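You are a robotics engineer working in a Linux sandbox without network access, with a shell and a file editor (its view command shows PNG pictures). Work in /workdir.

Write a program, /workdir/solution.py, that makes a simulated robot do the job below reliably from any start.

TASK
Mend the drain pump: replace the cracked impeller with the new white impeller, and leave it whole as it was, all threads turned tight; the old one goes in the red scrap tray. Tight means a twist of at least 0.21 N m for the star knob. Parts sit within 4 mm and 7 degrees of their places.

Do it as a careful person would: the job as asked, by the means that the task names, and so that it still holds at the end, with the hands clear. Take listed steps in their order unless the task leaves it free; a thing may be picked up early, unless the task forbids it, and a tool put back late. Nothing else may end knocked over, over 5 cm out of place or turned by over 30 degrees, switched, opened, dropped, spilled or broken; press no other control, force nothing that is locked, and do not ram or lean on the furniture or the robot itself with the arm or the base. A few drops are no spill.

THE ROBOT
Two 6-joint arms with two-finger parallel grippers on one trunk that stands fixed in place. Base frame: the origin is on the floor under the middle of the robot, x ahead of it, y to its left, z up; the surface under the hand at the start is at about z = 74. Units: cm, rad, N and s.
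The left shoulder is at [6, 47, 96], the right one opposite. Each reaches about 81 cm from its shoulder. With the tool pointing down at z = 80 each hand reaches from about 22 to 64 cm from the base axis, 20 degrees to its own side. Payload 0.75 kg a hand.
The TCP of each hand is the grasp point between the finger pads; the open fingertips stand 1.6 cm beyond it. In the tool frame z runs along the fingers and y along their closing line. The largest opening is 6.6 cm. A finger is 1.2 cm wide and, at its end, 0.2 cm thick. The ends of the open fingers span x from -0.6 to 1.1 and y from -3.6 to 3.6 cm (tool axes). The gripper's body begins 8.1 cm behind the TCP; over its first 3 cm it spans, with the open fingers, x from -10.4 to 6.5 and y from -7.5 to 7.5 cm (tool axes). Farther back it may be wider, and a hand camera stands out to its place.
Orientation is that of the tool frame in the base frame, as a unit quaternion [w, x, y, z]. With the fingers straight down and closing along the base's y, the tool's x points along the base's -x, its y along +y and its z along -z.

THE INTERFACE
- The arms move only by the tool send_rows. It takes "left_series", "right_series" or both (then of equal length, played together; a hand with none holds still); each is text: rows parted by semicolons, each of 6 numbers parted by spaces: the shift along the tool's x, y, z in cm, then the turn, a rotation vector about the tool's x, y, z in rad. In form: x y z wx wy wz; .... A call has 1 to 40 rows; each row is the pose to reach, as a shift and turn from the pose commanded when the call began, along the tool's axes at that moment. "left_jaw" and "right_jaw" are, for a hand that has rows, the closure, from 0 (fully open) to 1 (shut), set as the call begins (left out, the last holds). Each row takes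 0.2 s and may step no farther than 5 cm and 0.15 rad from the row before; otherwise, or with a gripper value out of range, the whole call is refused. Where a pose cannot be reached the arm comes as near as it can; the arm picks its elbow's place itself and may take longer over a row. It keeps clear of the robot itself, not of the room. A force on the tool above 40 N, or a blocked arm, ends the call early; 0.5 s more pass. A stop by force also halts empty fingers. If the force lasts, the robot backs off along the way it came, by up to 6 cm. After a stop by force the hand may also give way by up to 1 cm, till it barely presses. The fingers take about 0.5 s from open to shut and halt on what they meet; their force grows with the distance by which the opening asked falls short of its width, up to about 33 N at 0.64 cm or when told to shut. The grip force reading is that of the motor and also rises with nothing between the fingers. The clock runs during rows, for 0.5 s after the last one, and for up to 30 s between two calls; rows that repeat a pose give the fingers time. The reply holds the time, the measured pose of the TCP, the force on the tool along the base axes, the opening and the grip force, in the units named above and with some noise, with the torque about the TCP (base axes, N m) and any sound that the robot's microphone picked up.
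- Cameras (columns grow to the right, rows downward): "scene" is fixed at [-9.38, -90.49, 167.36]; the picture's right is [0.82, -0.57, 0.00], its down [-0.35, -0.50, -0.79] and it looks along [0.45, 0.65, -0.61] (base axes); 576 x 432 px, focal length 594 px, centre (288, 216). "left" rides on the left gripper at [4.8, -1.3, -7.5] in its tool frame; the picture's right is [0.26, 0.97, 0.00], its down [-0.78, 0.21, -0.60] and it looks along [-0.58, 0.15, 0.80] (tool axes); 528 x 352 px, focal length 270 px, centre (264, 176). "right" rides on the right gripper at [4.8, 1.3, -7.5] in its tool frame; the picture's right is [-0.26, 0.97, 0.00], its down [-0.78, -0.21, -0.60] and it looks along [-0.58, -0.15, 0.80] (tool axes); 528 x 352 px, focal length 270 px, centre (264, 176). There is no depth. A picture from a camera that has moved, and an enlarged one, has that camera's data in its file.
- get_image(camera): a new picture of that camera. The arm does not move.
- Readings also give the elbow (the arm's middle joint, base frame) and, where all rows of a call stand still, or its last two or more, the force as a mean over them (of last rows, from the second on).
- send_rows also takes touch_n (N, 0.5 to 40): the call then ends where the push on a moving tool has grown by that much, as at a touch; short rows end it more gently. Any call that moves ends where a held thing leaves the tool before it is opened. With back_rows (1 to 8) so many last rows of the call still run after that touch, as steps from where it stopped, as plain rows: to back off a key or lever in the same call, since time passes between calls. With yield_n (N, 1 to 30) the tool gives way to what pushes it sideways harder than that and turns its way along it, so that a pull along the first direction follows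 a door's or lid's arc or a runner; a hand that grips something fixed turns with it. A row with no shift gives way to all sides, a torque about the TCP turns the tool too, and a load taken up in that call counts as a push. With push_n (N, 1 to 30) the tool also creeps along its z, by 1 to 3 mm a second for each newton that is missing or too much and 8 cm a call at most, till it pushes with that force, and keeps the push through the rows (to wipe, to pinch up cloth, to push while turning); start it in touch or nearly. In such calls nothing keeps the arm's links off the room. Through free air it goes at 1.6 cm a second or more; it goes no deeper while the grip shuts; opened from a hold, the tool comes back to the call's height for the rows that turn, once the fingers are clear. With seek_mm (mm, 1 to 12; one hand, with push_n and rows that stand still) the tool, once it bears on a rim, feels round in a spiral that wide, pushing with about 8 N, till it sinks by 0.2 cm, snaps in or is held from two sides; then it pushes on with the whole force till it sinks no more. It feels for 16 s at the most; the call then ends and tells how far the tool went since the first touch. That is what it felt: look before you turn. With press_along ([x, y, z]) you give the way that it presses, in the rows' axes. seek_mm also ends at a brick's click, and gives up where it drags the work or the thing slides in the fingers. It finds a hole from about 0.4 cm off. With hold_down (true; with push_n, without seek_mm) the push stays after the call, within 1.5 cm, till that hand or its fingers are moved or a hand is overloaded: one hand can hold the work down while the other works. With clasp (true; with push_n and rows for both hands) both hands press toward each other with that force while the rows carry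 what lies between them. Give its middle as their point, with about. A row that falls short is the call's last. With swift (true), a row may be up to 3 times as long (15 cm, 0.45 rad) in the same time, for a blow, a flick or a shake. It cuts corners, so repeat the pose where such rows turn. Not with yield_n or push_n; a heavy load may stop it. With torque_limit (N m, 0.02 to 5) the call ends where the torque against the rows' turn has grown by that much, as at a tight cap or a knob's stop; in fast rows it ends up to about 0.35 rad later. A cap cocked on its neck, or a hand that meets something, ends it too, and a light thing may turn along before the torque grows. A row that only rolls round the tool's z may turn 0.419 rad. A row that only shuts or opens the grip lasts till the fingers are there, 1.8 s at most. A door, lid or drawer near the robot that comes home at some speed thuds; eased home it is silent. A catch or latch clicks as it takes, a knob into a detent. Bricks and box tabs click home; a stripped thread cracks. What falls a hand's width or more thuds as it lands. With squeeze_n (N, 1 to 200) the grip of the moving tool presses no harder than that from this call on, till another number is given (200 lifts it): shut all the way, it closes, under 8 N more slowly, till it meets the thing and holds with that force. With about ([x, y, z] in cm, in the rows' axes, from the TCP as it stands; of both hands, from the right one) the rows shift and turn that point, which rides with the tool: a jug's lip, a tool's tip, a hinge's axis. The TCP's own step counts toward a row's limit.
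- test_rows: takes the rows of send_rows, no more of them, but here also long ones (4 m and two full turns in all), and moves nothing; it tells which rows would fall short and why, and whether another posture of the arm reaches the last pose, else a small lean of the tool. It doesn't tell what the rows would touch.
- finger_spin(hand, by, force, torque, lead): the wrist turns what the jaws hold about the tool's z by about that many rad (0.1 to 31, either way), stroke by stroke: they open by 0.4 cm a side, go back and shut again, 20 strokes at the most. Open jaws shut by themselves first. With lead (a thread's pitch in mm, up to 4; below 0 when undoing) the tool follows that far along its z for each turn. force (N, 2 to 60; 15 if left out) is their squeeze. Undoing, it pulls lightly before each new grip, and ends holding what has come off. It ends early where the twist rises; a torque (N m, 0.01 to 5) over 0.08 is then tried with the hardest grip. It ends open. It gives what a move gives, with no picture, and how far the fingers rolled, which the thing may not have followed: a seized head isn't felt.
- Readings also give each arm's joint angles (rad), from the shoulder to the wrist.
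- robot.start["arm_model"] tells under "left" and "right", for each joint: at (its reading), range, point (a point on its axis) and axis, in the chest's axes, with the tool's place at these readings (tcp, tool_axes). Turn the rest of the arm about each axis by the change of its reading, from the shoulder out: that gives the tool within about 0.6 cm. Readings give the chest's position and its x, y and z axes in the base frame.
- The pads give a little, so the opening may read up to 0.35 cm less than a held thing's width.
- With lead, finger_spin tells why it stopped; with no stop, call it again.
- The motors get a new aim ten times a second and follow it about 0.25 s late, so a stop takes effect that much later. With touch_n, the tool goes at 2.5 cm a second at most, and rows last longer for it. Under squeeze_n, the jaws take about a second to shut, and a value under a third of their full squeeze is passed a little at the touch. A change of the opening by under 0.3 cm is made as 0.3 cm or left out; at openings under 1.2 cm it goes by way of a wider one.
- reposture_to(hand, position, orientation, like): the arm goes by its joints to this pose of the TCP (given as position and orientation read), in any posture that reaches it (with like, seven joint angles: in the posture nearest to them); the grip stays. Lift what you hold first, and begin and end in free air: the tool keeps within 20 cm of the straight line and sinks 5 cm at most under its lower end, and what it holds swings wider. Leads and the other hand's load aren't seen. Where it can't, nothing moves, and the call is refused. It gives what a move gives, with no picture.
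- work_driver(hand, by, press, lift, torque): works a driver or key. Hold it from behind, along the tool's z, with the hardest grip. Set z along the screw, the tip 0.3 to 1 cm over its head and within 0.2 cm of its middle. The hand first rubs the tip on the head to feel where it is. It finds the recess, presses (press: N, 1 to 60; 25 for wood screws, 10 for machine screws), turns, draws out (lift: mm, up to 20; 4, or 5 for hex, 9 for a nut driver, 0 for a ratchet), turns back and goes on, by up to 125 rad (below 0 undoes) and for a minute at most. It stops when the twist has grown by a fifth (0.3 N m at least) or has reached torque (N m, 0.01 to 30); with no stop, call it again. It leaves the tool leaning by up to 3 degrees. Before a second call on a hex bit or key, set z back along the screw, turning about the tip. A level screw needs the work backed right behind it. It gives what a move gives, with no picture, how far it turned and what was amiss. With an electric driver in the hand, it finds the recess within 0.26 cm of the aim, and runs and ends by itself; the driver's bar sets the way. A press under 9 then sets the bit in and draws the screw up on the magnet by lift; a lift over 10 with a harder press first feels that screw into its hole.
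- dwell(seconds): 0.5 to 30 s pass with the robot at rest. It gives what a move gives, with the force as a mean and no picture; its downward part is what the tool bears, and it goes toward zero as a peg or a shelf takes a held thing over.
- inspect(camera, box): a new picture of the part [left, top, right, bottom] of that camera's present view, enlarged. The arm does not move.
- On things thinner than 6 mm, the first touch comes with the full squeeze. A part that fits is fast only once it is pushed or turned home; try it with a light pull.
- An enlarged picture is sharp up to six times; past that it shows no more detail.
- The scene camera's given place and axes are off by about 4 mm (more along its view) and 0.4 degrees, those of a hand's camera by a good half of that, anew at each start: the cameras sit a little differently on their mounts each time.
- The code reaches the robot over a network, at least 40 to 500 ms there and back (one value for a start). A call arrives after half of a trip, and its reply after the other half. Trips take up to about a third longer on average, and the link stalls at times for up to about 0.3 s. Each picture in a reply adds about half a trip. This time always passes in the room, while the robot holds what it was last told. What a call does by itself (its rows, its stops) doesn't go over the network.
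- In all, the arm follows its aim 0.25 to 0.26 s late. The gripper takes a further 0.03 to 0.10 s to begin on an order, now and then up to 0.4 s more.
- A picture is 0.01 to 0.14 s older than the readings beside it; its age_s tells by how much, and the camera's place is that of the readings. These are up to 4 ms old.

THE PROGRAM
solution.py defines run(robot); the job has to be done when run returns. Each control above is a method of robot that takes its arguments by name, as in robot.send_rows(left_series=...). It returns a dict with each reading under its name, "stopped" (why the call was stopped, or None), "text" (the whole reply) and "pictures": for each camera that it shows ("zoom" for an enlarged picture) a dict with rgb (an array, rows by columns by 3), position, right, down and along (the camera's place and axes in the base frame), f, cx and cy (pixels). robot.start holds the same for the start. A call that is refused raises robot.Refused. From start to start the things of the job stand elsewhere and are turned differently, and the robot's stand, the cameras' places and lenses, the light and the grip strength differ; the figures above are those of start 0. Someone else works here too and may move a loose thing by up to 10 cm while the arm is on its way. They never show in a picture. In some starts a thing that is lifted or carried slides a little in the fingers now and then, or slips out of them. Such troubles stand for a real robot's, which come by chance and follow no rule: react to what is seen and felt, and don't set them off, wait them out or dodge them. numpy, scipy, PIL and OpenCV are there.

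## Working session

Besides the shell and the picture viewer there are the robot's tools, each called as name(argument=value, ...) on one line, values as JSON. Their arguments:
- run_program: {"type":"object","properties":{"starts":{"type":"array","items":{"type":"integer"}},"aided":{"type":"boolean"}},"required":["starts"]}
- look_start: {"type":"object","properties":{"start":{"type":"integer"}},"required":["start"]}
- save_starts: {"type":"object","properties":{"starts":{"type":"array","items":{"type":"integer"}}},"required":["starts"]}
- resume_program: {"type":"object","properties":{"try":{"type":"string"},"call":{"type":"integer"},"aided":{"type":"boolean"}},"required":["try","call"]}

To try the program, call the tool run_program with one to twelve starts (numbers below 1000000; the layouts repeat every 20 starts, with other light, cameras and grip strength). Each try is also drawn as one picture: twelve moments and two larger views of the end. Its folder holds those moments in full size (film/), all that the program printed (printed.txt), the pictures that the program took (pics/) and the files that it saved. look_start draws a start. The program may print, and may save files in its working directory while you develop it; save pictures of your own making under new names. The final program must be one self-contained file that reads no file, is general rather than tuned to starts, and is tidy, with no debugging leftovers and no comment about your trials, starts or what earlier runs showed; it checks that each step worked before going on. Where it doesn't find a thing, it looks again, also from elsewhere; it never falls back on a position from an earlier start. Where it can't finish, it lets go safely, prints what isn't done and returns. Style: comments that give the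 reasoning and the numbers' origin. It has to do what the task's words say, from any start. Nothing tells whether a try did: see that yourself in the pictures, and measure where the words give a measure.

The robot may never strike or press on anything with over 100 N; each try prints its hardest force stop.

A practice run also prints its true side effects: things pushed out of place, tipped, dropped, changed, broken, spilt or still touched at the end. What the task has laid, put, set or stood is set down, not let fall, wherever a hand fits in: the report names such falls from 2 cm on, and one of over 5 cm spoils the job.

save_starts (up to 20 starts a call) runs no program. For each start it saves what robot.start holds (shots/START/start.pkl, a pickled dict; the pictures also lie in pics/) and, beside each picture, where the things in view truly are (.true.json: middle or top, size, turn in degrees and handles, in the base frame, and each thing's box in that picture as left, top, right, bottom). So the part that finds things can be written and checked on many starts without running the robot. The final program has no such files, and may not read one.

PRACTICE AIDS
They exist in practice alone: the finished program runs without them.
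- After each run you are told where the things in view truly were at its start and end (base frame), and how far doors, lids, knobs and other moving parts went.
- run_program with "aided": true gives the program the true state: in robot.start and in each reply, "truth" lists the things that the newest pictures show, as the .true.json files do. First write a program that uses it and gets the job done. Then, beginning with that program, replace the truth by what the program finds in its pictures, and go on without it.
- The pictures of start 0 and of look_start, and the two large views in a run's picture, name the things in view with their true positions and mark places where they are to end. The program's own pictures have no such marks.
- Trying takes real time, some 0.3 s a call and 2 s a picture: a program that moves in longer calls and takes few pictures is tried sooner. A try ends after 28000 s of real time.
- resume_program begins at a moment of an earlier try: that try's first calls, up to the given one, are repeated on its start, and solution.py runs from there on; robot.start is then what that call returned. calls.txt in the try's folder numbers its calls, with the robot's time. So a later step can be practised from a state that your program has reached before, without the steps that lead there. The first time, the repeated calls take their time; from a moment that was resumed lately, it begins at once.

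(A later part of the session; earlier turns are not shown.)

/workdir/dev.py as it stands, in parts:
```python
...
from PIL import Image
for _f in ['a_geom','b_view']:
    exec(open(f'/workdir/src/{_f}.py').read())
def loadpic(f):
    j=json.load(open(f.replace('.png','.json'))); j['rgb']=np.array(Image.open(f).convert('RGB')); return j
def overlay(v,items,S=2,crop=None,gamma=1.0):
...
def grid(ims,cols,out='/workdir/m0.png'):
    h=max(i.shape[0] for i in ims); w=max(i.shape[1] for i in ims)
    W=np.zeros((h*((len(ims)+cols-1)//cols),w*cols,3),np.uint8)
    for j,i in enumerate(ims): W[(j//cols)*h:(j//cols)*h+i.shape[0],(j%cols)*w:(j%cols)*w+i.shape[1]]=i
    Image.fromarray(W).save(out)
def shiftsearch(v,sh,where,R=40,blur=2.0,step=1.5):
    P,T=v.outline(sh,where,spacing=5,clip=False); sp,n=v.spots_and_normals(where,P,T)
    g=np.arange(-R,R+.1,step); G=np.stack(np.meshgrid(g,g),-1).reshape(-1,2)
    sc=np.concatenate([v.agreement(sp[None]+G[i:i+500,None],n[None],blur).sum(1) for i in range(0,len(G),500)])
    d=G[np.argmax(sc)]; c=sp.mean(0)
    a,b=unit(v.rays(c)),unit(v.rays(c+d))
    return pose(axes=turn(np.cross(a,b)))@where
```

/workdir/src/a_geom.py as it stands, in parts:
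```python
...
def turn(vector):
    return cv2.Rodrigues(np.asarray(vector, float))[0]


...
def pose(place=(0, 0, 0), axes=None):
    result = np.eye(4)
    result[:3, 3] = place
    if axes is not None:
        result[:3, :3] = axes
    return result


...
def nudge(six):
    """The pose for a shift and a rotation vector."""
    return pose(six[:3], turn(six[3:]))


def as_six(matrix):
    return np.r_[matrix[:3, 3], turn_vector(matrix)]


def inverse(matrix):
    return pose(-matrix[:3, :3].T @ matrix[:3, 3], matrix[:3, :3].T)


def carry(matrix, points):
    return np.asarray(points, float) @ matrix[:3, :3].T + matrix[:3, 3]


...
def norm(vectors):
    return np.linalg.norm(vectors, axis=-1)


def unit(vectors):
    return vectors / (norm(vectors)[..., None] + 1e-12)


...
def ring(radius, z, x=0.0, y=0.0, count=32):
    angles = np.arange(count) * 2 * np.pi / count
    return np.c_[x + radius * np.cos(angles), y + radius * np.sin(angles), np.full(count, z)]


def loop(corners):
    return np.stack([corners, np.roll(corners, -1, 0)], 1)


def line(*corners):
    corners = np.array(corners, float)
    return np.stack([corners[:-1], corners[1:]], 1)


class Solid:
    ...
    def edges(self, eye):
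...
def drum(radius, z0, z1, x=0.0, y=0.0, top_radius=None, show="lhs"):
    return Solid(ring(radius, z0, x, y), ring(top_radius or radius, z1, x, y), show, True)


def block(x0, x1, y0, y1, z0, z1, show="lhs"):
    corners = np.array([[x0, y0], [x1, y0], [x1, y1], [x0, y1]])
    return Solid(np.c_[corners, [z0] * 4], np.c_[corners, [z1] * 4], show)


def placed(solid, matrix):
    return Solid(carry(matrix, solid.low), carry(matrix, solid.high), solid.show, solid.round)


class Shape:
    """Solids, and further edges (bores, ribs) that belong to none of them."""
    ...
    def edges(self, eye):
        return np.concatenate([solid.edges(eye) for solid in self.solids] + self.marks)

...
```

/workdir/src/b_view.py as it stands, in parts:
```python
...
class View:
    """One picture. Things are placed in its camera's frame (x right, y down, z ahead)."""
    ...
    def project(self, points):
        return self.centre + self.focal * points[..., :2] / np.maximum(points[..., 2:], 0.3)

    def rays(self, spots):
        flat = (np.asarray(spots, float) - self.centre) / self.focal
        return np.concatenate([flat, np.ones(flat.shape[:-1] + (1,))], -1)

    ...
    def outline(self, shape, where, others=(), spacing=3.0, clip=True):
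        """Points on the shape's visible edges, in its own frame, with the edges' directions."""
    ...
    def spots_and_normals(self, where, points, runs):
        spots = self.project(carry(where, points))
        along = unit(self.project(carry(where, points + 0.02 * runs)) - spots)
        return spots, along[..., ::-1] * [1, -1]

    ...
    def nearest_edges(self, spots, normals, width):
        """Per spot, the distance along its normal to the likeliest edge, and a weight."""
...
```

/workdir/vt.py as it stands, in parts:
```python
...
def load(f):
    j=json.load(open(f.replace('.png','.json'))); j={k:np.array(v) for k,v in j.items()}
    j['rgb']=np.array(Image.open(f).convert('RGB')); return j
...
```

View /workdir/m0.png

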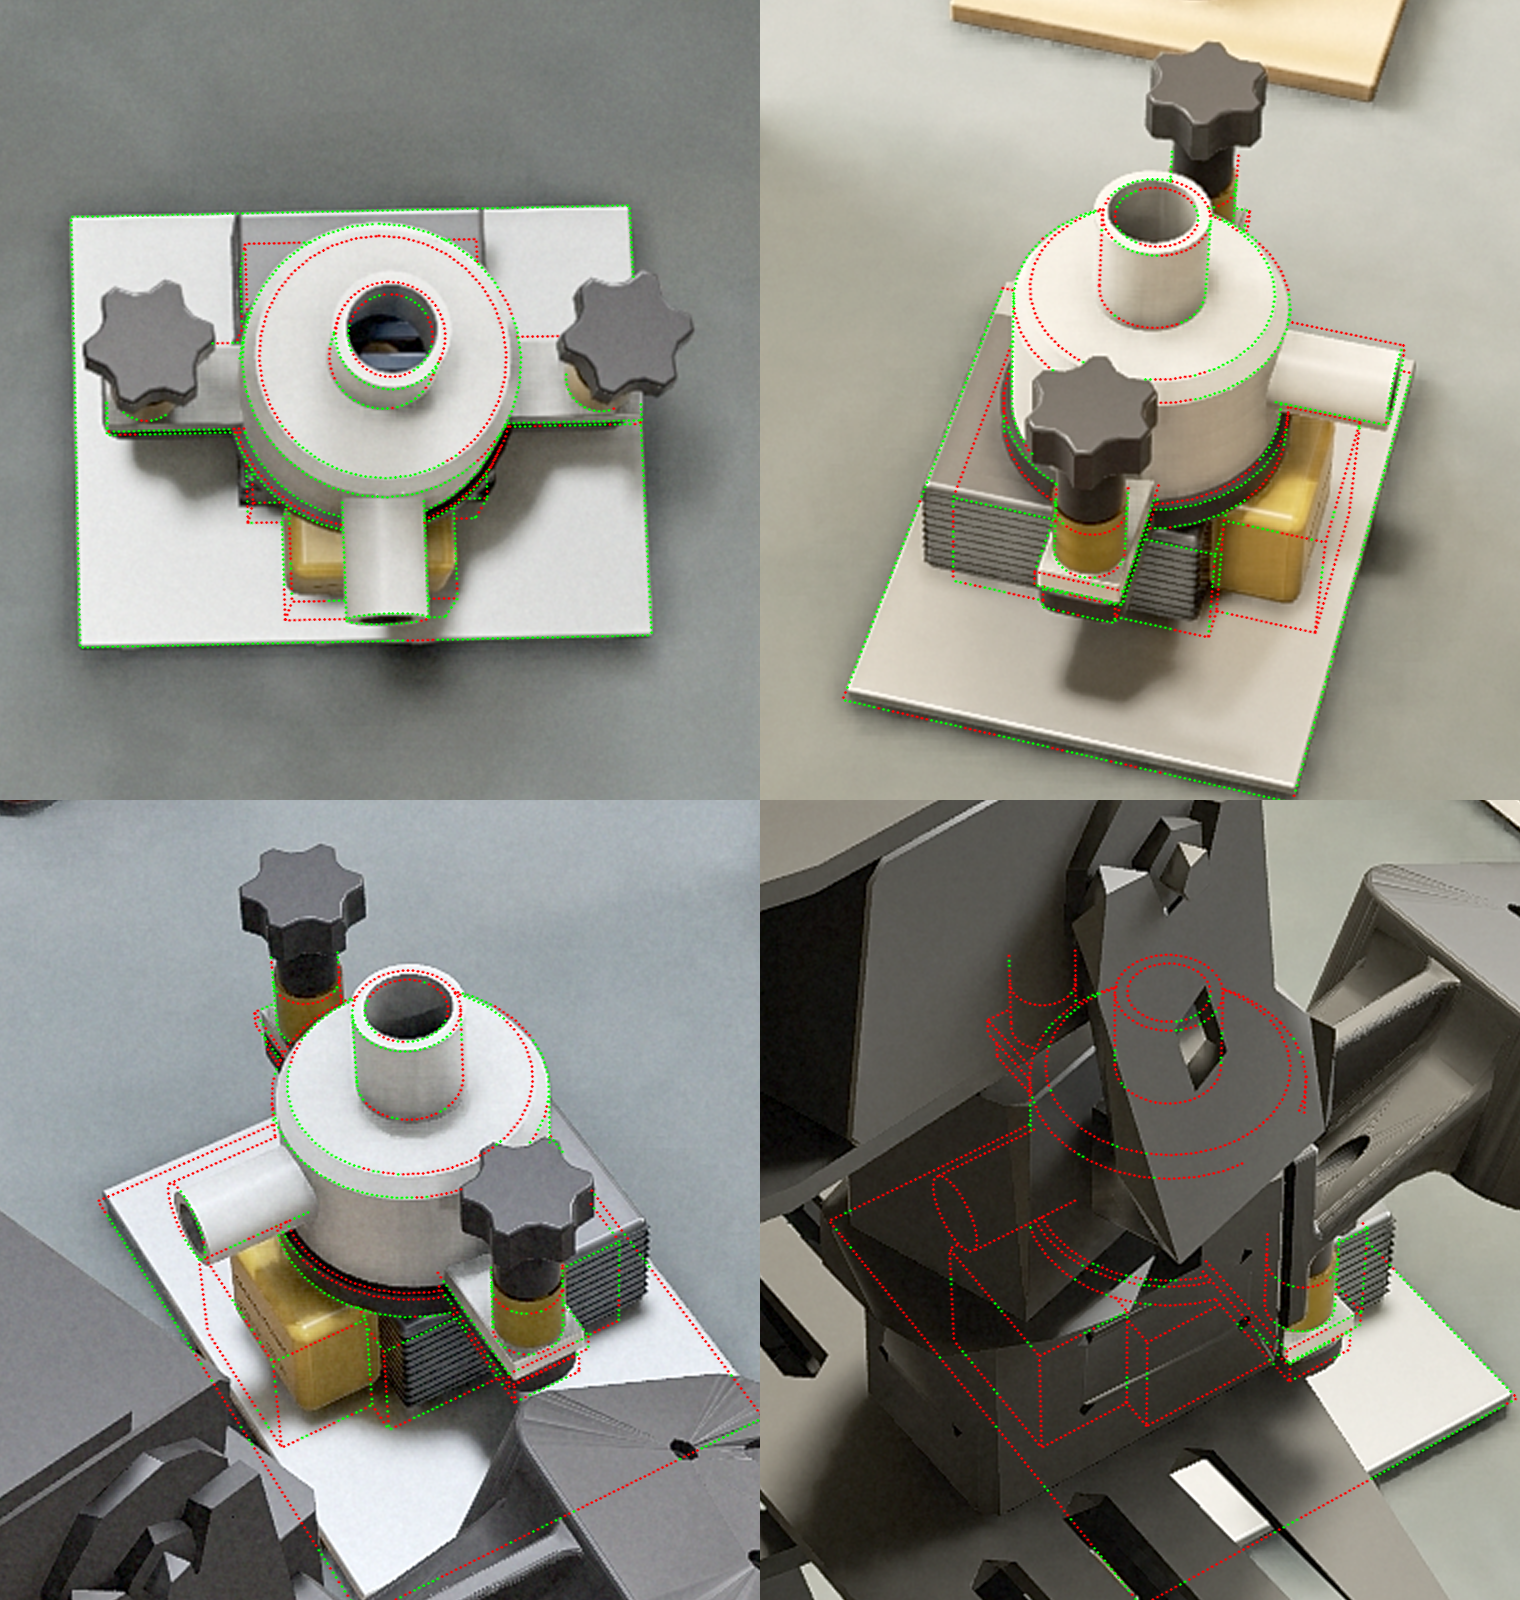

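```bash
cd /workdir; cat >> dev.py <<'E'
def q2R(q): return Rotation.from_quat([q[1],q[2],q[3],q[0]]).as_matrix()
E
cat > g2.py <<'E'
from dev import *
np.set_printoptions(precision=3,suppress=True)
L=pickle.load(open(f'runs/004_start14/log.pkl','rb'))
F=[l for l in L if l[0]=='finger' and l[1]=='right']
cams=[]
for l in F:
    v=View(l[3]['pictures']['right']); M=inverse(pose(l[5],l[6]))@v.given; cams.append((v,M,l[2])); print(l[2],as_six(M),v.focal)
def tri(obs,s):
    A=[];b=[]
    for k,u in obs:
        v,M,g=cams[k]; d=unit(M[:3,:3]@v.rays(u)); o=M[:3,3]-[0,s*g/2,0]
        Pm=np.eye(3)-np.outer(d,d); A.append(Pm); b.append(Pm@o)
    return np.linalg.lstsq(np.vstack(A),np.concatenate(b),rcond=None)[0]
print('tipA+',tri([(0,(346,92)),(1,(315,100)),(2,(285,107.5))],1))
print('tipB+',tri([(0,(347,118)),(1,(318,126))],1))
print('tipA-',tri([(0,(173,137)),(1,(199,130)),(2,(227,123))],-1))
print('tipB-',tri([(0,(184,158)),(1,(209,151)),(2,(235,145))],-1))
print('kn in',tri([(1,(417,141)),(2,(332,160))],1))
print('kn out',tri([(2,(479,119)),(3,(380,140))],1))
for s in (16,7,14,19):
  L=pickle.load(open(f'runs/004_start{s}/log.pkl','rb'))
  for l in [l for l in L if l[0]=='finger'][:2]:
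    v=View(l[3]['pictures'][l[1]]); M=inverse(pose(l[5],l[6]))@v.given; print(s,l[1],l[2],as_six(M),v.focal)
E
python3 g2.py
```

```text
6.61 [ 4.807  1.307 -7.482 -0.45  -0.583  1.761] 270.2
4.41 [ 4.787  1.309 -7.471 -0.448 -0.583  1.762] 270.2
2.2 [ 4.775  1.288 -7.504 -0.449 -0.581  1.761] 270.2
0.0 [ 4.795  1.278 -7.498 -0.448 -0.581  1.761] 270.2
tipA+ [ 0.841 -0.052  1.922]
tipB+ [-0.146 -0.107  1.86 ]
tipA- [ 0.86  -0.072  1.783]
tipB- [-0.147 -0.093  1.839]
kn in [ 2.599  0.57  -4.409]
kn out [ 2.893  2.218 -4.646]
16 right 6.61 [ 4.786  1.291 -7.464 -0.448 -0.583  1.76 ] 270.2
16 left 6.61 [ 4.681 -1.263 -7.501 -0.545 -0.42   1.265] 270.2
7 right 6.61 [ 4.825  1.235 -7.484 -0.45  -0.584  1.758] 270.2
7 left 6.61 [ 4.75  -1.183 -7.501 -0.543 -0.418  1.264] 270.2
14 right 6.61 [ 4.807  1.307 -7.482 -0.45  -0.583  1.761] 270.2
14 left 6.61 [ 4.69  -1.271 -7.52  -0.545 -0.418  1.266] 270.2
19 right 6.6 [ 4.768  1.335 -7.501 -0.45  -0.583  1.758] 270.2
19 left 6.6 [ 4.664 -1.321 -7.519 -0.546 -0.419  1.264] 270.2
```

```bash
cd /workdir; cat >> dev.py <<'E'
np.set_printoptions(precision=3,suppress=True,linewidth=160)
def bundle(G,keys,items,model,spread,widths=(4,2.5,1.5,1,1),gs=0.3,others=None,verbose=True,sched=None):
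    """items: list of dicts v, where, (arg), (prior). Joint refinement of params and poses (shared through 'grp')."""
    G=dict(G); n=len(keys)
    for width in widths:
        H=np.eye(n)/gs**2; g=np.zeros(n); store={}
        for i,it in enumerate(items):
            v=it['v']; w=it['where']; arg=it.get('arg')
            mk=(lambda G_: model(G_,arg)) if arg is not None else model
            sh=mk(G); eye=inverse(w)[:3,3]; E0=sh.edges(eye)
            P,T=v.outline(sh,w,it.get('others',()))
            if len(P)<10: continue
            # which edge each point belongs to
            D=E0[:,1]-E0[:,0]; t=np.clip(((P[:,None]-E0[None,:,0])*D).sum(2)/((D*D).sum(1)+1e-12),0,1)
            dist=norm(P[:,None]-E0[None,:,0]-t[...,None]*D); idx=dist.argmin(1); t=t[np.arange(len(P)),idx]
            sp,nn=v.spots_and_normals(w,P,T); d,s=v.nearest_edges(sp,nn,width)
            seen=carry(w,P); pull=np.c_[nn,-(nn*seen[:,:2]).sum(1)/seen[:,2]]; pull=(pull*v.focal/seen[:,2:])@w[:3,:3]
            Jp=np.c_[pull,np.cross(P,pull)]; Jg=np.zeros((len(P),n))
            for k,key in enumerate(keys):
                G2=dict(G); G2[key]+=1e-4; E1=mk(G2).edges(eye)
                if E1.shape!=E0.shape: continue
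                dE=(E1-E0)/1e-4; dE[np.abs(dE).max((1,2))>50]=0
                Jg[:,k]=((dE[idx,0]*(1-t[:,None])+dE[idx,1]*t[:,None])*pull).sum(1)
            wt=s/(1+(d/(0.7*width))**2)**2/1.5**2
            grp=it.get('grp',('i',i))
            if grp not in store:
                K=np.diag(np.asarray(spread,float)**-2.); off=as_six(inverse(it.get('prior',w))@w)
                store[grp]=[K.copy(),np.zeros((6,n)),-K@off,[]]
            st=store[grp]; st[0]+=Jp.T@(Jp*wt[:,None]); st[1]+=Jp.T@(Jg*wt[:,None]); st[2]+=Jp.T@(wt*d); st[3].append(it)
            H+=Jg.T@(Jg*wt[:,None]); g+=Jg.T@(wt*d); it['share']=(s*(np.abs(d)<1.2)).mean()
        for A,B,b,_ in store.values():
            H-=B.T@np.linalg.solve(A,B); g-=B.T@np.linalg.solve(A,b)
        dg=np.linalg.solve(H,g)*1.3
        for A,B,b,its in store.values():
            st=np.linalg.solve(A,b*1.3-B@dg)
            for it in its: it['where']=it['where']@nudge(st)
        for k,key in enumerate(keys): G[key]+=dg[k]
        if verbose: print(width,'share %.3f'%np.mean([it.get('share',0) for it in items]),'max step %.3f'%np.abs(dg).max())
    sd=np.sqrt(np.diag(np.linalg.inv(H)))
    print(', '.join(f'{k}={G[k]:.3f}'+('?' if sd[i]>0.03 else '') for i,k in enumerate(keys)))
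    return G
E
cat > g2.py <<'E'
from dev import *
G=dict(xa=0.85,za=1.8,xb=-0.15,zb=1.8,yi=-0.05,xc=-0.5,yo=0.1,xd=1.2,yd=2.0,yc=0.)
def model(G,gap):
    g=type('g',(),G); M=[]
    for s in (-1,1):
        h=gap/2
        M.append(line([g.xd,s*(h+g.yd),-2],[g.xa,s*(h+g.yo),g.za]))
        if gap>2 : M.append(line([g.xa,s*(h+g.yi),g.za],[g.xb,s*(h+g.yi),g.zb],[g.xc,s*(h+g.yc),-3]))
    return Shape([],M)
items=[]
for s in (16,7,14,19):
  L=pickle.load(open(f'runs/004_start{s}/log.pkl','rb'))
  W={}
  for l in [l for l in L if l[0]=='finger']:
    if l[2]<2: continue
    v=View(l[3]['pictures'][l[1]]); M=inverse(v.given)@pose(l[5],l[6])
    if l[1] not in W: W[l[1]]=(shiftsearch(v,model(G,l[2]),M,R=20),M)
    items.append(dict(v=v,where=W[l[1]][0],prior=W[l[1]][1],arg=l[2],grp=(s,l[1])))
for s in range(20):
    st=pickle.load(open(f'shots/{s}/start.pkl','rb'))
    for side in ('left','right'):
        v=View(st['pictures'][side]); M=inverse(v.given)@pose(st[side+'_position'],q2R(st[side+'_orientation']))
        assert abs(v.focal-270.2)<.1
        items.append(dict(v=v,where=shiftsearch(v,model(G,6.6),M,R=20),prior=M,arg=st[side+'_finger_gap']))
G=bundle(G,list(G),items,model,[.2,.2,.2,.005,.005,.005],widths=(10,10,6,6,4,4,3,2,2,1.5,1,1,1))
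E=np.array([as_six(inverse(it['prior'])@it['where']) for it in items])
print(E[24:].mean(0),E[24:].std(0)); print(E[:24:3]); print(np.array([it['share'] for it in items]))
grid([overlay(it['v'],[(model(G,it['arg']),it['where'])],1.5) for it in (items[0],items[3],items[16],items[40])],2)
E
python3 g2.py
```

```text
10 share 0.268 max step 0.574
10 share 0.573 max step 0.501
6 share 0.759 max step 0.296
6 share 0.914 max step 0.228
4 share 0.944 max step 0.040
4 share 0.957 max step 0.021
3 share 0.955 max step 0.032
2 share 0.965 max step 0.052
2 share 0.982 max step 0.003
1.5 share 0.986 max step 0.002
1 share 0.985 max step 0.002
1 share 0.983 max step 0.004
1 share 0.984 max step 0.001
xa=0.842, za=1.580?, xb=-0.115, zb=1.576?, yi=-0.003, xc=-1.755?, yo=0.243, xd=1.585, yd=1.753, yc=0.449
[ 0.003 -0.007 -0.008  0.     0.     0.   ] [0.166 0.139 0.297 0.002 0.001 0.002]
[[ 0.281  0.06  -0.291  0.001 -0.003  0.002]
 [-0.108  0.061  0.215  0.004  0.002  0.001]
 [-0.234 -0.006  0.414 -0.001 -0.002 -0.004]
 [ 0.087  0.257 -0.096 -0.     0.     0.003]
 [-0.036 -0.08   0.313  0.    -0.    -0.   ]
 [ 0.151 -0.088 -0.263 -0.003 -0.001  0.005]
 [-0.25   0.225 -0.157 -0.002 -0.004  0.001]
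 [-0.     0.021  0.178 -0.001 -0.004  0.001]]
[0.988 0.994 0.99  0.992 0.99  0.992 0.989 0.995 0.993 0.982 0.993 0.974 0.993 0.998 0.994 0.996 0.992 0.986 0.988 0.996 0.988 0.992 0.993 0.987 0.992 0.994
 0.994 0.993 0.985 0.972 0.995 0.942 0.998 0.984 0.717 0.982 0.973 0.977 0.992 0.971 0.996 0.996 0.97  0.995 0.992 0.991 0.996 0.971 0.992 0.977 0.991 0.997
 0.997 0.995 0.994 0.98  0.984 0.982 0.985 0.994 0.984 0.996 0.985 0.99 ]
```

View /workdir/m0.png

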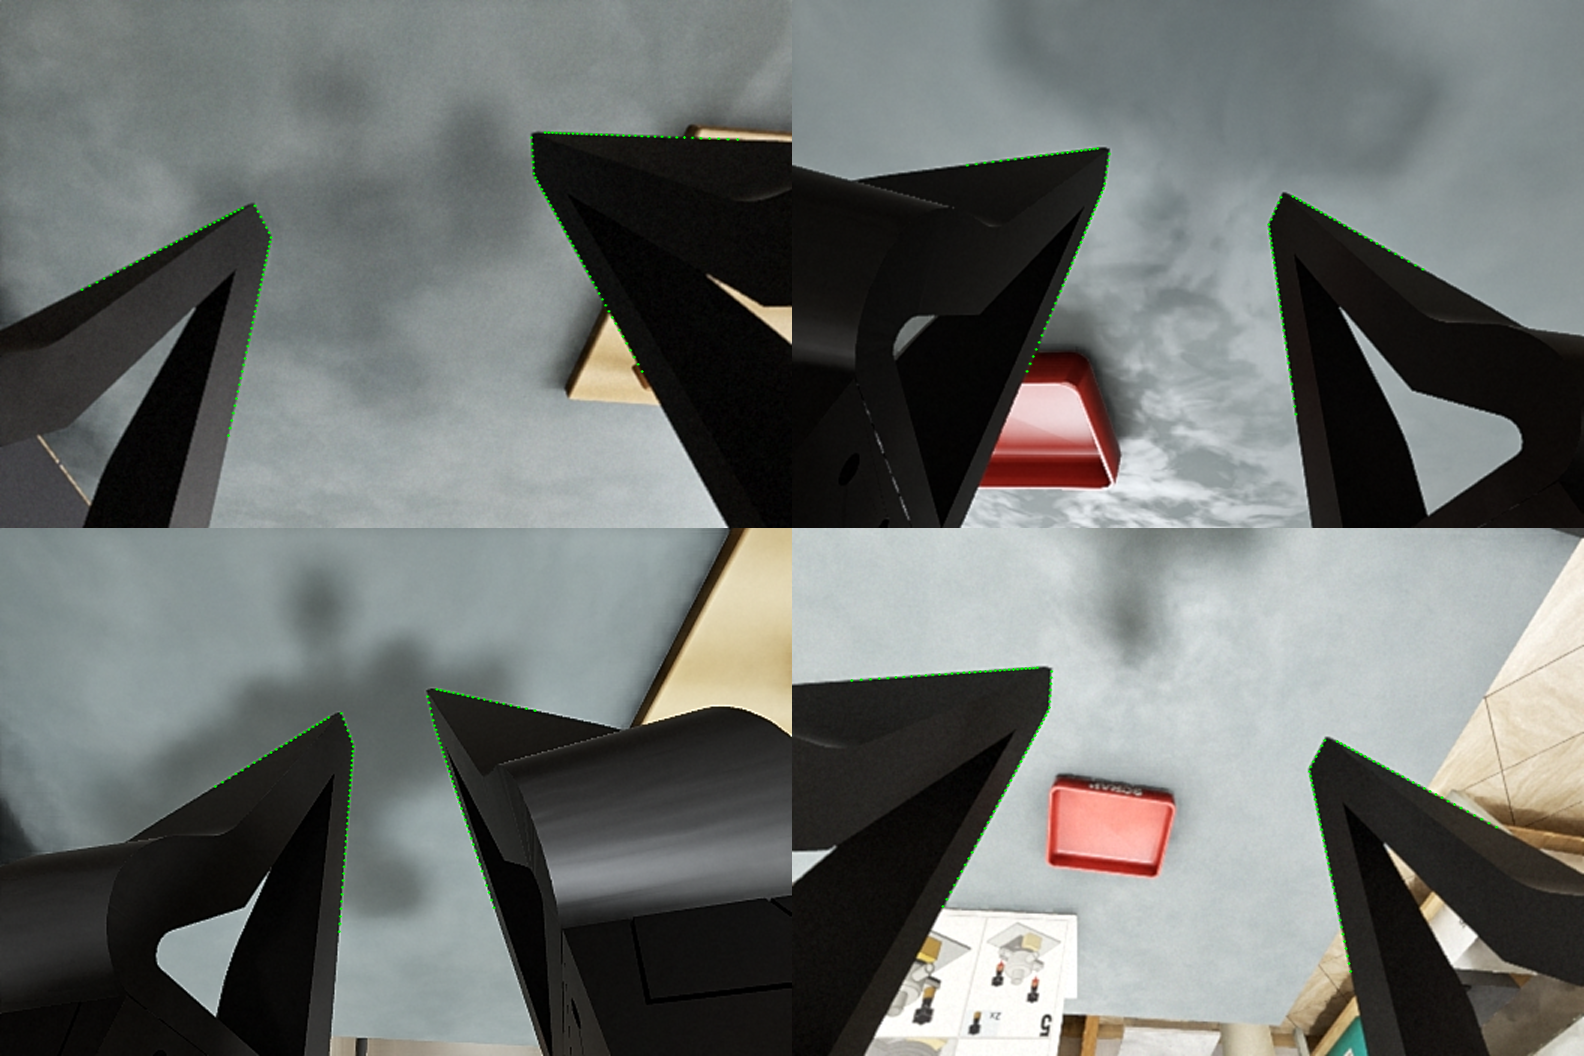

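```bash
cd /workdir; cat > src/c_parts.py <<'E'


# ---------------------------------------------------------------------------
# The fingers and the parts. All sizes were measured in pictures.
# ---------------------------------------------------------------------------

def finger_edges(gap):
    """The outline of the two finger blades, in the tool frame."""
    marks = []
    for side in (-1, 1):
        y = gap / 2
        marks.append(line([1.585, side * (y + 1.753), -2.0], [0.842, side * (y + 0.243), 1.58]))
        marks.append(line([0.842, side * y, 1.58], [-0.115, side * y, 1.58],
                          [-1.755, side * (y + 0.449), -3.0]))
    return Shape([], marks)


def mask_fingers(view, tool_where, gap):
    """Blanks out each finger's blade and knuckle."""
    blade = [[0.84, 0, 1.58], [-0.115, 0, 1.58], [-2.5, 0.65, -5.0], [0.0, 5.0, -5.0],
             [2.2, 3.0, -5.0], [0.84, 0.24, 1.58]]
    knuckle = [[2.6, 0.5, -4.6], [2.95, 2.4, -4.85], [2.9, 2.8, -5.6], [0.0, 5.0, -5.5],
               [-2.5, 0.65, -5.5], [2.6, 0.5, -5.8]]
    mask = np.zeros(view.blocked.shape, np.uint8)
    for side in (-1, 1):
        for piece in (blade, knuckle):
            corners = (np.array(piece) + [0, gap / 2, 0]) * [1, side, 1]
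            spots = view.project(carry(tool_where, corners)) - 0.5
            cv2.fillConvexPoly(mask, cv2.convexHull(np.round(spots).astype(np.int32)), 1)
    margin = 2 * int(view.focal / 100 + 0.5) + 1
    view.blocked = cv2.dilate(mask, np.ones((margin, margin))).astype(np.float32)
E
sed -i "s/\['a_geom','b_view'\]/['a_geom','b_view','c_parts']/" dev.py
cat > g3.py <<'E'
from dev import *
from g1 import model,G
G.update(cx0=-2.1,cx1=5.1,cy=3.2,yx=-4.4,yy=2.2,ir=1.4,ir2=1.08,ex=1.0,orad=0.95,br2=3.1)
items=[]; ims=[]
for s in (16,7,14,19):
  L=pickle.load(open(f'runs/004_start{s}/log.pkl','rb')); P=L[0][2]
  l=[l for l in L if l[0]=='finger' and l[1]=='right'][0]
  v=View(l[3]['pictures']['right']); M=inverse(v.given)@pose(l[5],l[6])
  W=v.fit(finger_edges(l[2]),shiftsearch(v,finger_edges(l[2]),M,R=20),[.2,.2,.3,.003,.003,.003],prior=M,widths=(8,5,3,2,1,1)).where
  if s in (14,19):
    for l in [l for l in L if l[0]=='finger' and l[1]=='right'][1:]:
      v=View(l[3]['pictures']['right']); mask_fingers(v,W,l[2]); im=v.rgb.copy(); im[v.blocked>0,2]+=80; ims.append(im)
  for l in [l for l in L if l[0]=='pic']:
    v=View(l[1]['pictures']['right']); mask_fingers(v,W,6.6)
    T=pose(l[3],l[4]); w0=W@inverse(T)@pose(P)
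    w=shiftsearch(v,model(G),w0,R=40,blur=2.5,step=2)
    f=v.fit(model(G),w,[1,1,1,.05,.05,.05],widths=(6,6,4,3,2,1.5,1))
    items.append(dict(v=v,where=f.where,s=s,q=l[2],T=T,W=W,P=P,share=f.share))
  print(s,np.array([it['share'] for it in items[-30:]]))
pickle.dump(items,open('items.pkl','wb'))
ims+=[overlay(it['v'],[(model(G),it['where'])],1) for it in items[::21]]
grid(ims,3)
E
time python3 g3.py
```

```text
16 [0.67  0.692 0.677 0.737 0.643 0.632 0.687 0.765 0.669 0.733 0.595 0.631 0.722 0.722 0.699 0.685 0.632 0.672 0.727 0.641 0.625 0.787 0.641 0.737 0.78  0.735
 0.736 0.731 0.69  0.685]
7 [0.718 0.691 0.685 0.733 0.683 0.695 0.696 0.755 0.672 0.736 0.636 0.664 0.712 0.759 0.676 0.726 0.622 0.707 0.701 0.637 0.723 0.792 0.646 0.738 0.78  0.712
 0.738 0.752 0.691 0.765]
14 [0.723 0.76  0.694 0.738 0.732 0.693 0.679 0.77  0.711 0.801 0.672 0.676 0.747 0.794 0.737 0.688 0.672 0.732 0.8   0.715 0.726 0.829 0.7   0.756 0.809 0.77
 0.735 0.802 0.8   0.753]
19 [0.721 0.697 0.688 0.744 0.71  0.668 0.681 0.751 0.679 0.763 0.641 0.691 0.741 0.66  0.722 0.681 0.623 0.72  0.736 0.707 0.72  0.804 0.696 0.73  0.79  0.724
 0.747 0.753 0.739 0.749]
real	0m13.994s
user	0m12.722s
sys	0m1.769s
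```

View /workdir/m0.png

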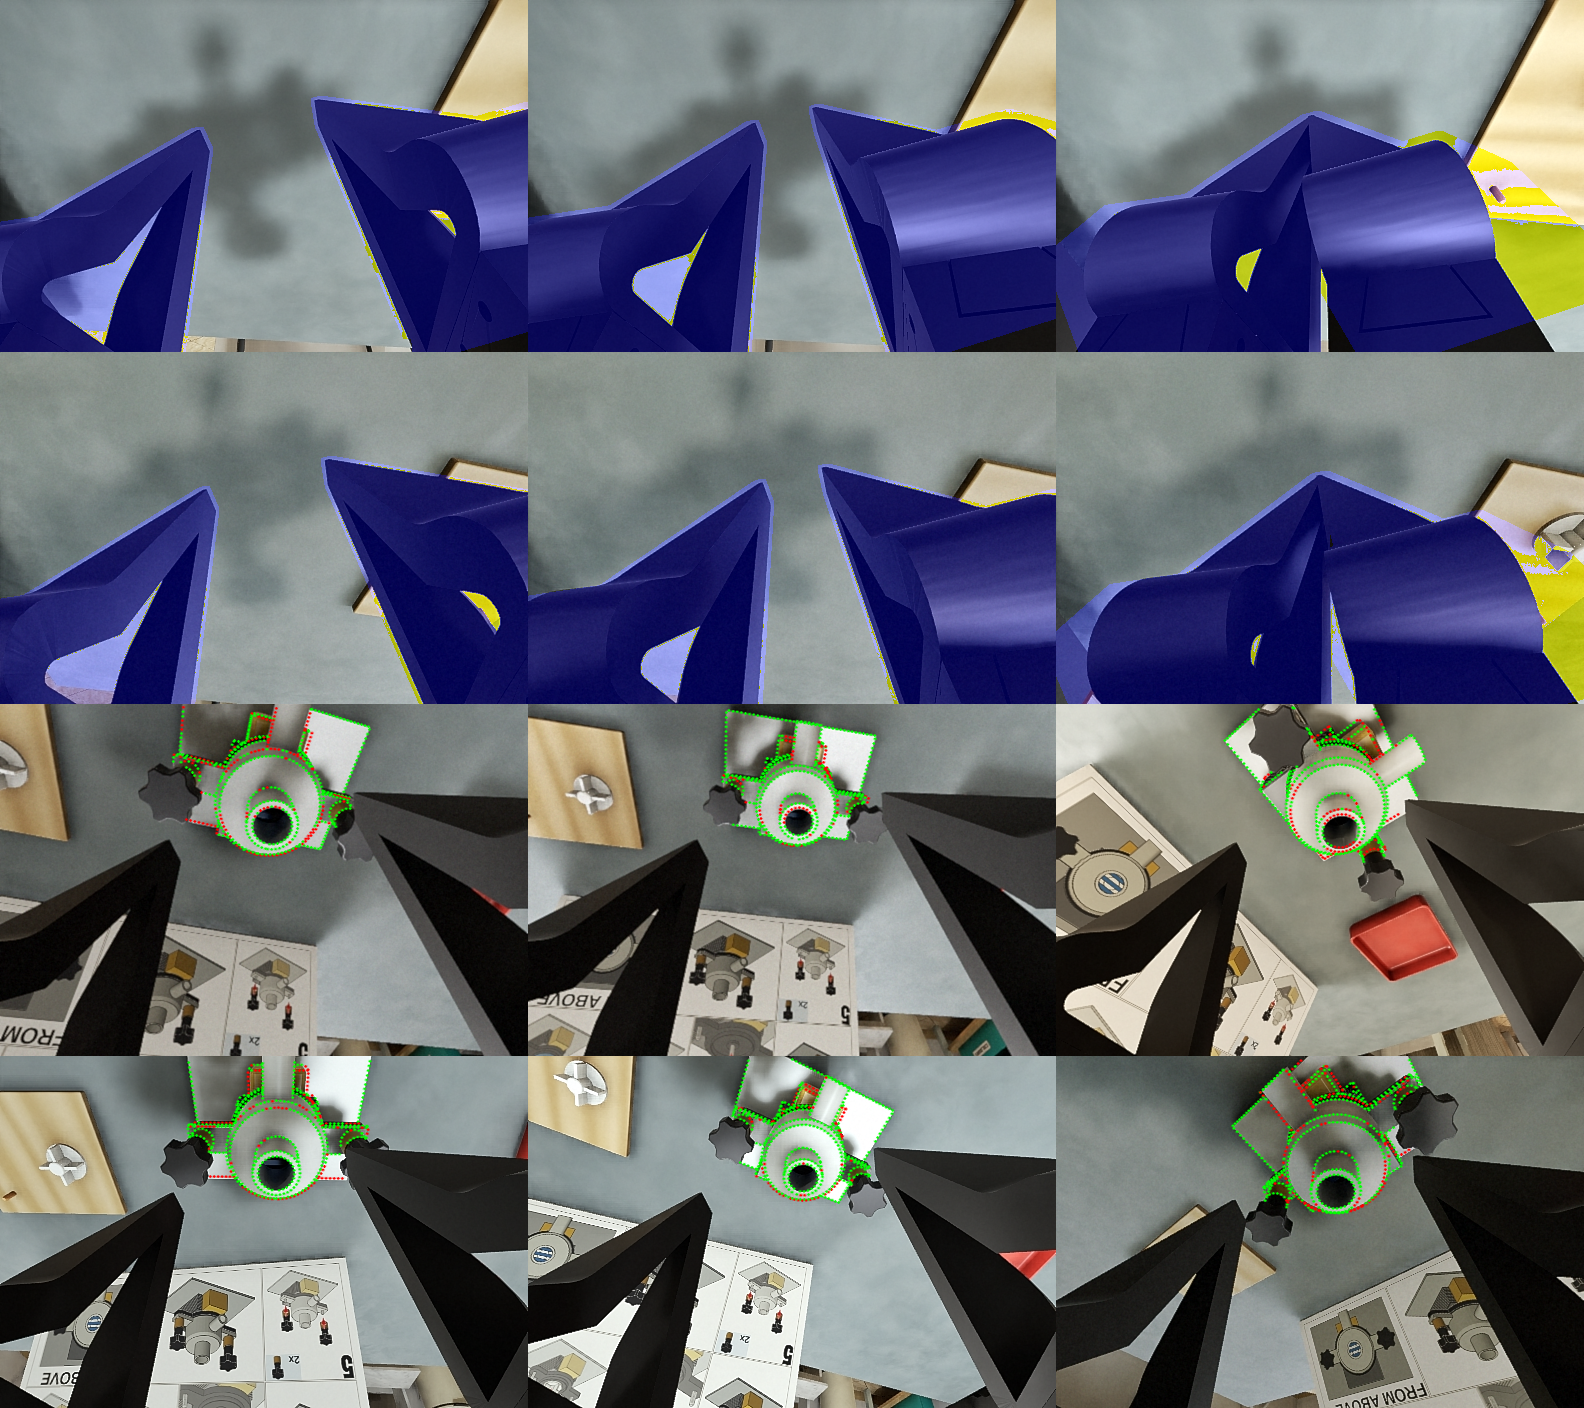

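```bash
cd /workdir; cat > g4.py <<'E'
from dev import *
from g1 import G
G.update(cx0=-2.1,cx1=5.1,cy=3.2,yx=-4.4,yy=2.2,ir=1.4,ir2=1.08,ex=1.0,orad=0.95,br2=3.1,cz0=0.3,yz0=0.6,orad2=0.7,px=5.8,py=7.5,kr2=0.8,r0=1.65,r1=1.62,r2=1.45,r3=1.33,r4=1.28,ky1=0.25,ky2=0.25,bz0=5.3)
def star(g,z,y,yaw):
    a=np.radians([0,7,13,21,30,39,47,53]); r=[g.r0,g.r1,g.r2,g.r3,g.r4,g.r3,g.r2,g.r1]
    A=(a[None]+np.arange(6)[:,None]*np.pi/3).ravel()+yaw; r=np.tile(r,6)
    return np.c_[r*np.cos(A),y+r*np.sin(A),np.full(48,z)]
def model(G):
    g=type('g',(),G)
    S=[block(-g.px,g.px,-g.py,g.py,0,g.pt,'h'),block(g.cx0,g.cx1,-g.cy,g.cy,g.cz0,g.cz),block(g.yx,g.cx0,-g.yy,g.yy,g.yz0,g.yz),
       drum(g.fr,g.fz0,g.fz1),block(-g.ax,g.ax,-g.ay,g.ay,g.fz0,g.fz1),block(-g.ex,g.ex,-g.ey,g.ey,g.ez0,g.ez1),drum(g.br,g.bz0,g.bz),drum(g.br,g.bz,g.bz2,top_radius=g.br2,show='hs'),drum(g.ir,g.bz2,g.iz),
       placed(drum(g.orad,3,-g.ox),pose([0,0,g.oz],turn([0,-np.pi/2,0])))]
    M=[loop(ring(g.ir2,g.iz))]
    for y,k in ((-5.7,g.ky1),(5.7,g.ky2)):
        S+=[drum(g.kr,g.kz0,g.kz1,0,y),drum(g.kr2,g.kz1,g.kz2,0,y,show='s'),drum(g.r4,g.kz2,g.kz3,0,y,show='')]
        M+=[loop(star(g,g.kz3,y,k)),loop(star(g,g.kz2,y,k))]
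    return Shape(S,M)
if __name__=='__main__':
    items=pickle.load(open('items.pkl','rb'))[::3]
    Z=[]
    for s in (16,7,14,0):
        if s:
            L=pickle.load(open(f'runs/004_start{s}/log.pkl','rb')); P=L[0][2]
            v=View([l for l in L if l[0]=='scene'][0][1]['pictures']['zoom'])
        else: v=View(loadpic('runs/002_start19/pics/006_zoom.png')); P=np.array([49,-14,74.])
        w=shiftsearch(v,model(G),inverse(v.given)@pose(P))
        f=v.fit(model(G),w,[1,1,1,.01,.01,.01],widths=(8,6,4,3,2)); Z.append(dict(v=v,where=f.where,prior=inverse(v.given)@pose(P)))
    keys=[k for k in G if k not in ('iz',)]
    G=bundle(G,keys,items+Z*1,model,[1,1,1,.02,.02,.02],widths=(4,4,3,3,2,2,2,1.5,1.5,1,1),gs=0.1)
    pickle.dump(G,open('G.pkl','wb'))
    grid([overlay(it['v'],[(model(G),it['where'])],2,(90,20,490,420),0.7) for it in Z],2)
E
time python3 g4.py
```

```text
4 share 0.607 max step 0.294
4 share 0.704 max step 0.197
3 share 0.748 max step 0.061
3 share 0.765 max step 0.073
2 share 0.781 max step 0.042
2 share 0.782 max step 0.067
2 share 0.776 max step 0.082
1.5 share 0.779 max step 0.033
1.5 share 0.776 max step 0.018
1 share 0.781 max step 0.033
1 share 0.779 max step 0.080
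pt=0.555, cx0=-2.173, cx1=5.000, cy=3.236, cz=3.663, yx=-4.591, yy=2.087, yz=3.741, fr=3.698, fz0=4.447, fz1=5.251, ex=0.976, ey=6.700, ez0=5.103, ez1=5.909, br=3.409, bz=8.676, br2=3.109, bz2=9.202, ir=1.403, ir2=1.060, oz=7.279, orad=1.007, ox=-6.233, kr=0.891, kz0=5.957, kz1=7.762, kz2=9.832, kz3=11.040, ay=6.688, ax=0.809, cz0=0.334?, yz0=0.906?, orad2=0.700?, px=5.778, py=7.476, kr2=0.877, r0=1.519, r1=1.557, r2=1.562, r3=1.482, r4=1.249, ky1=0.465, ky2=0.476, bz0=5.218?
real	1m15.831s
user	2m4.785s
sys	0m0.898s
```

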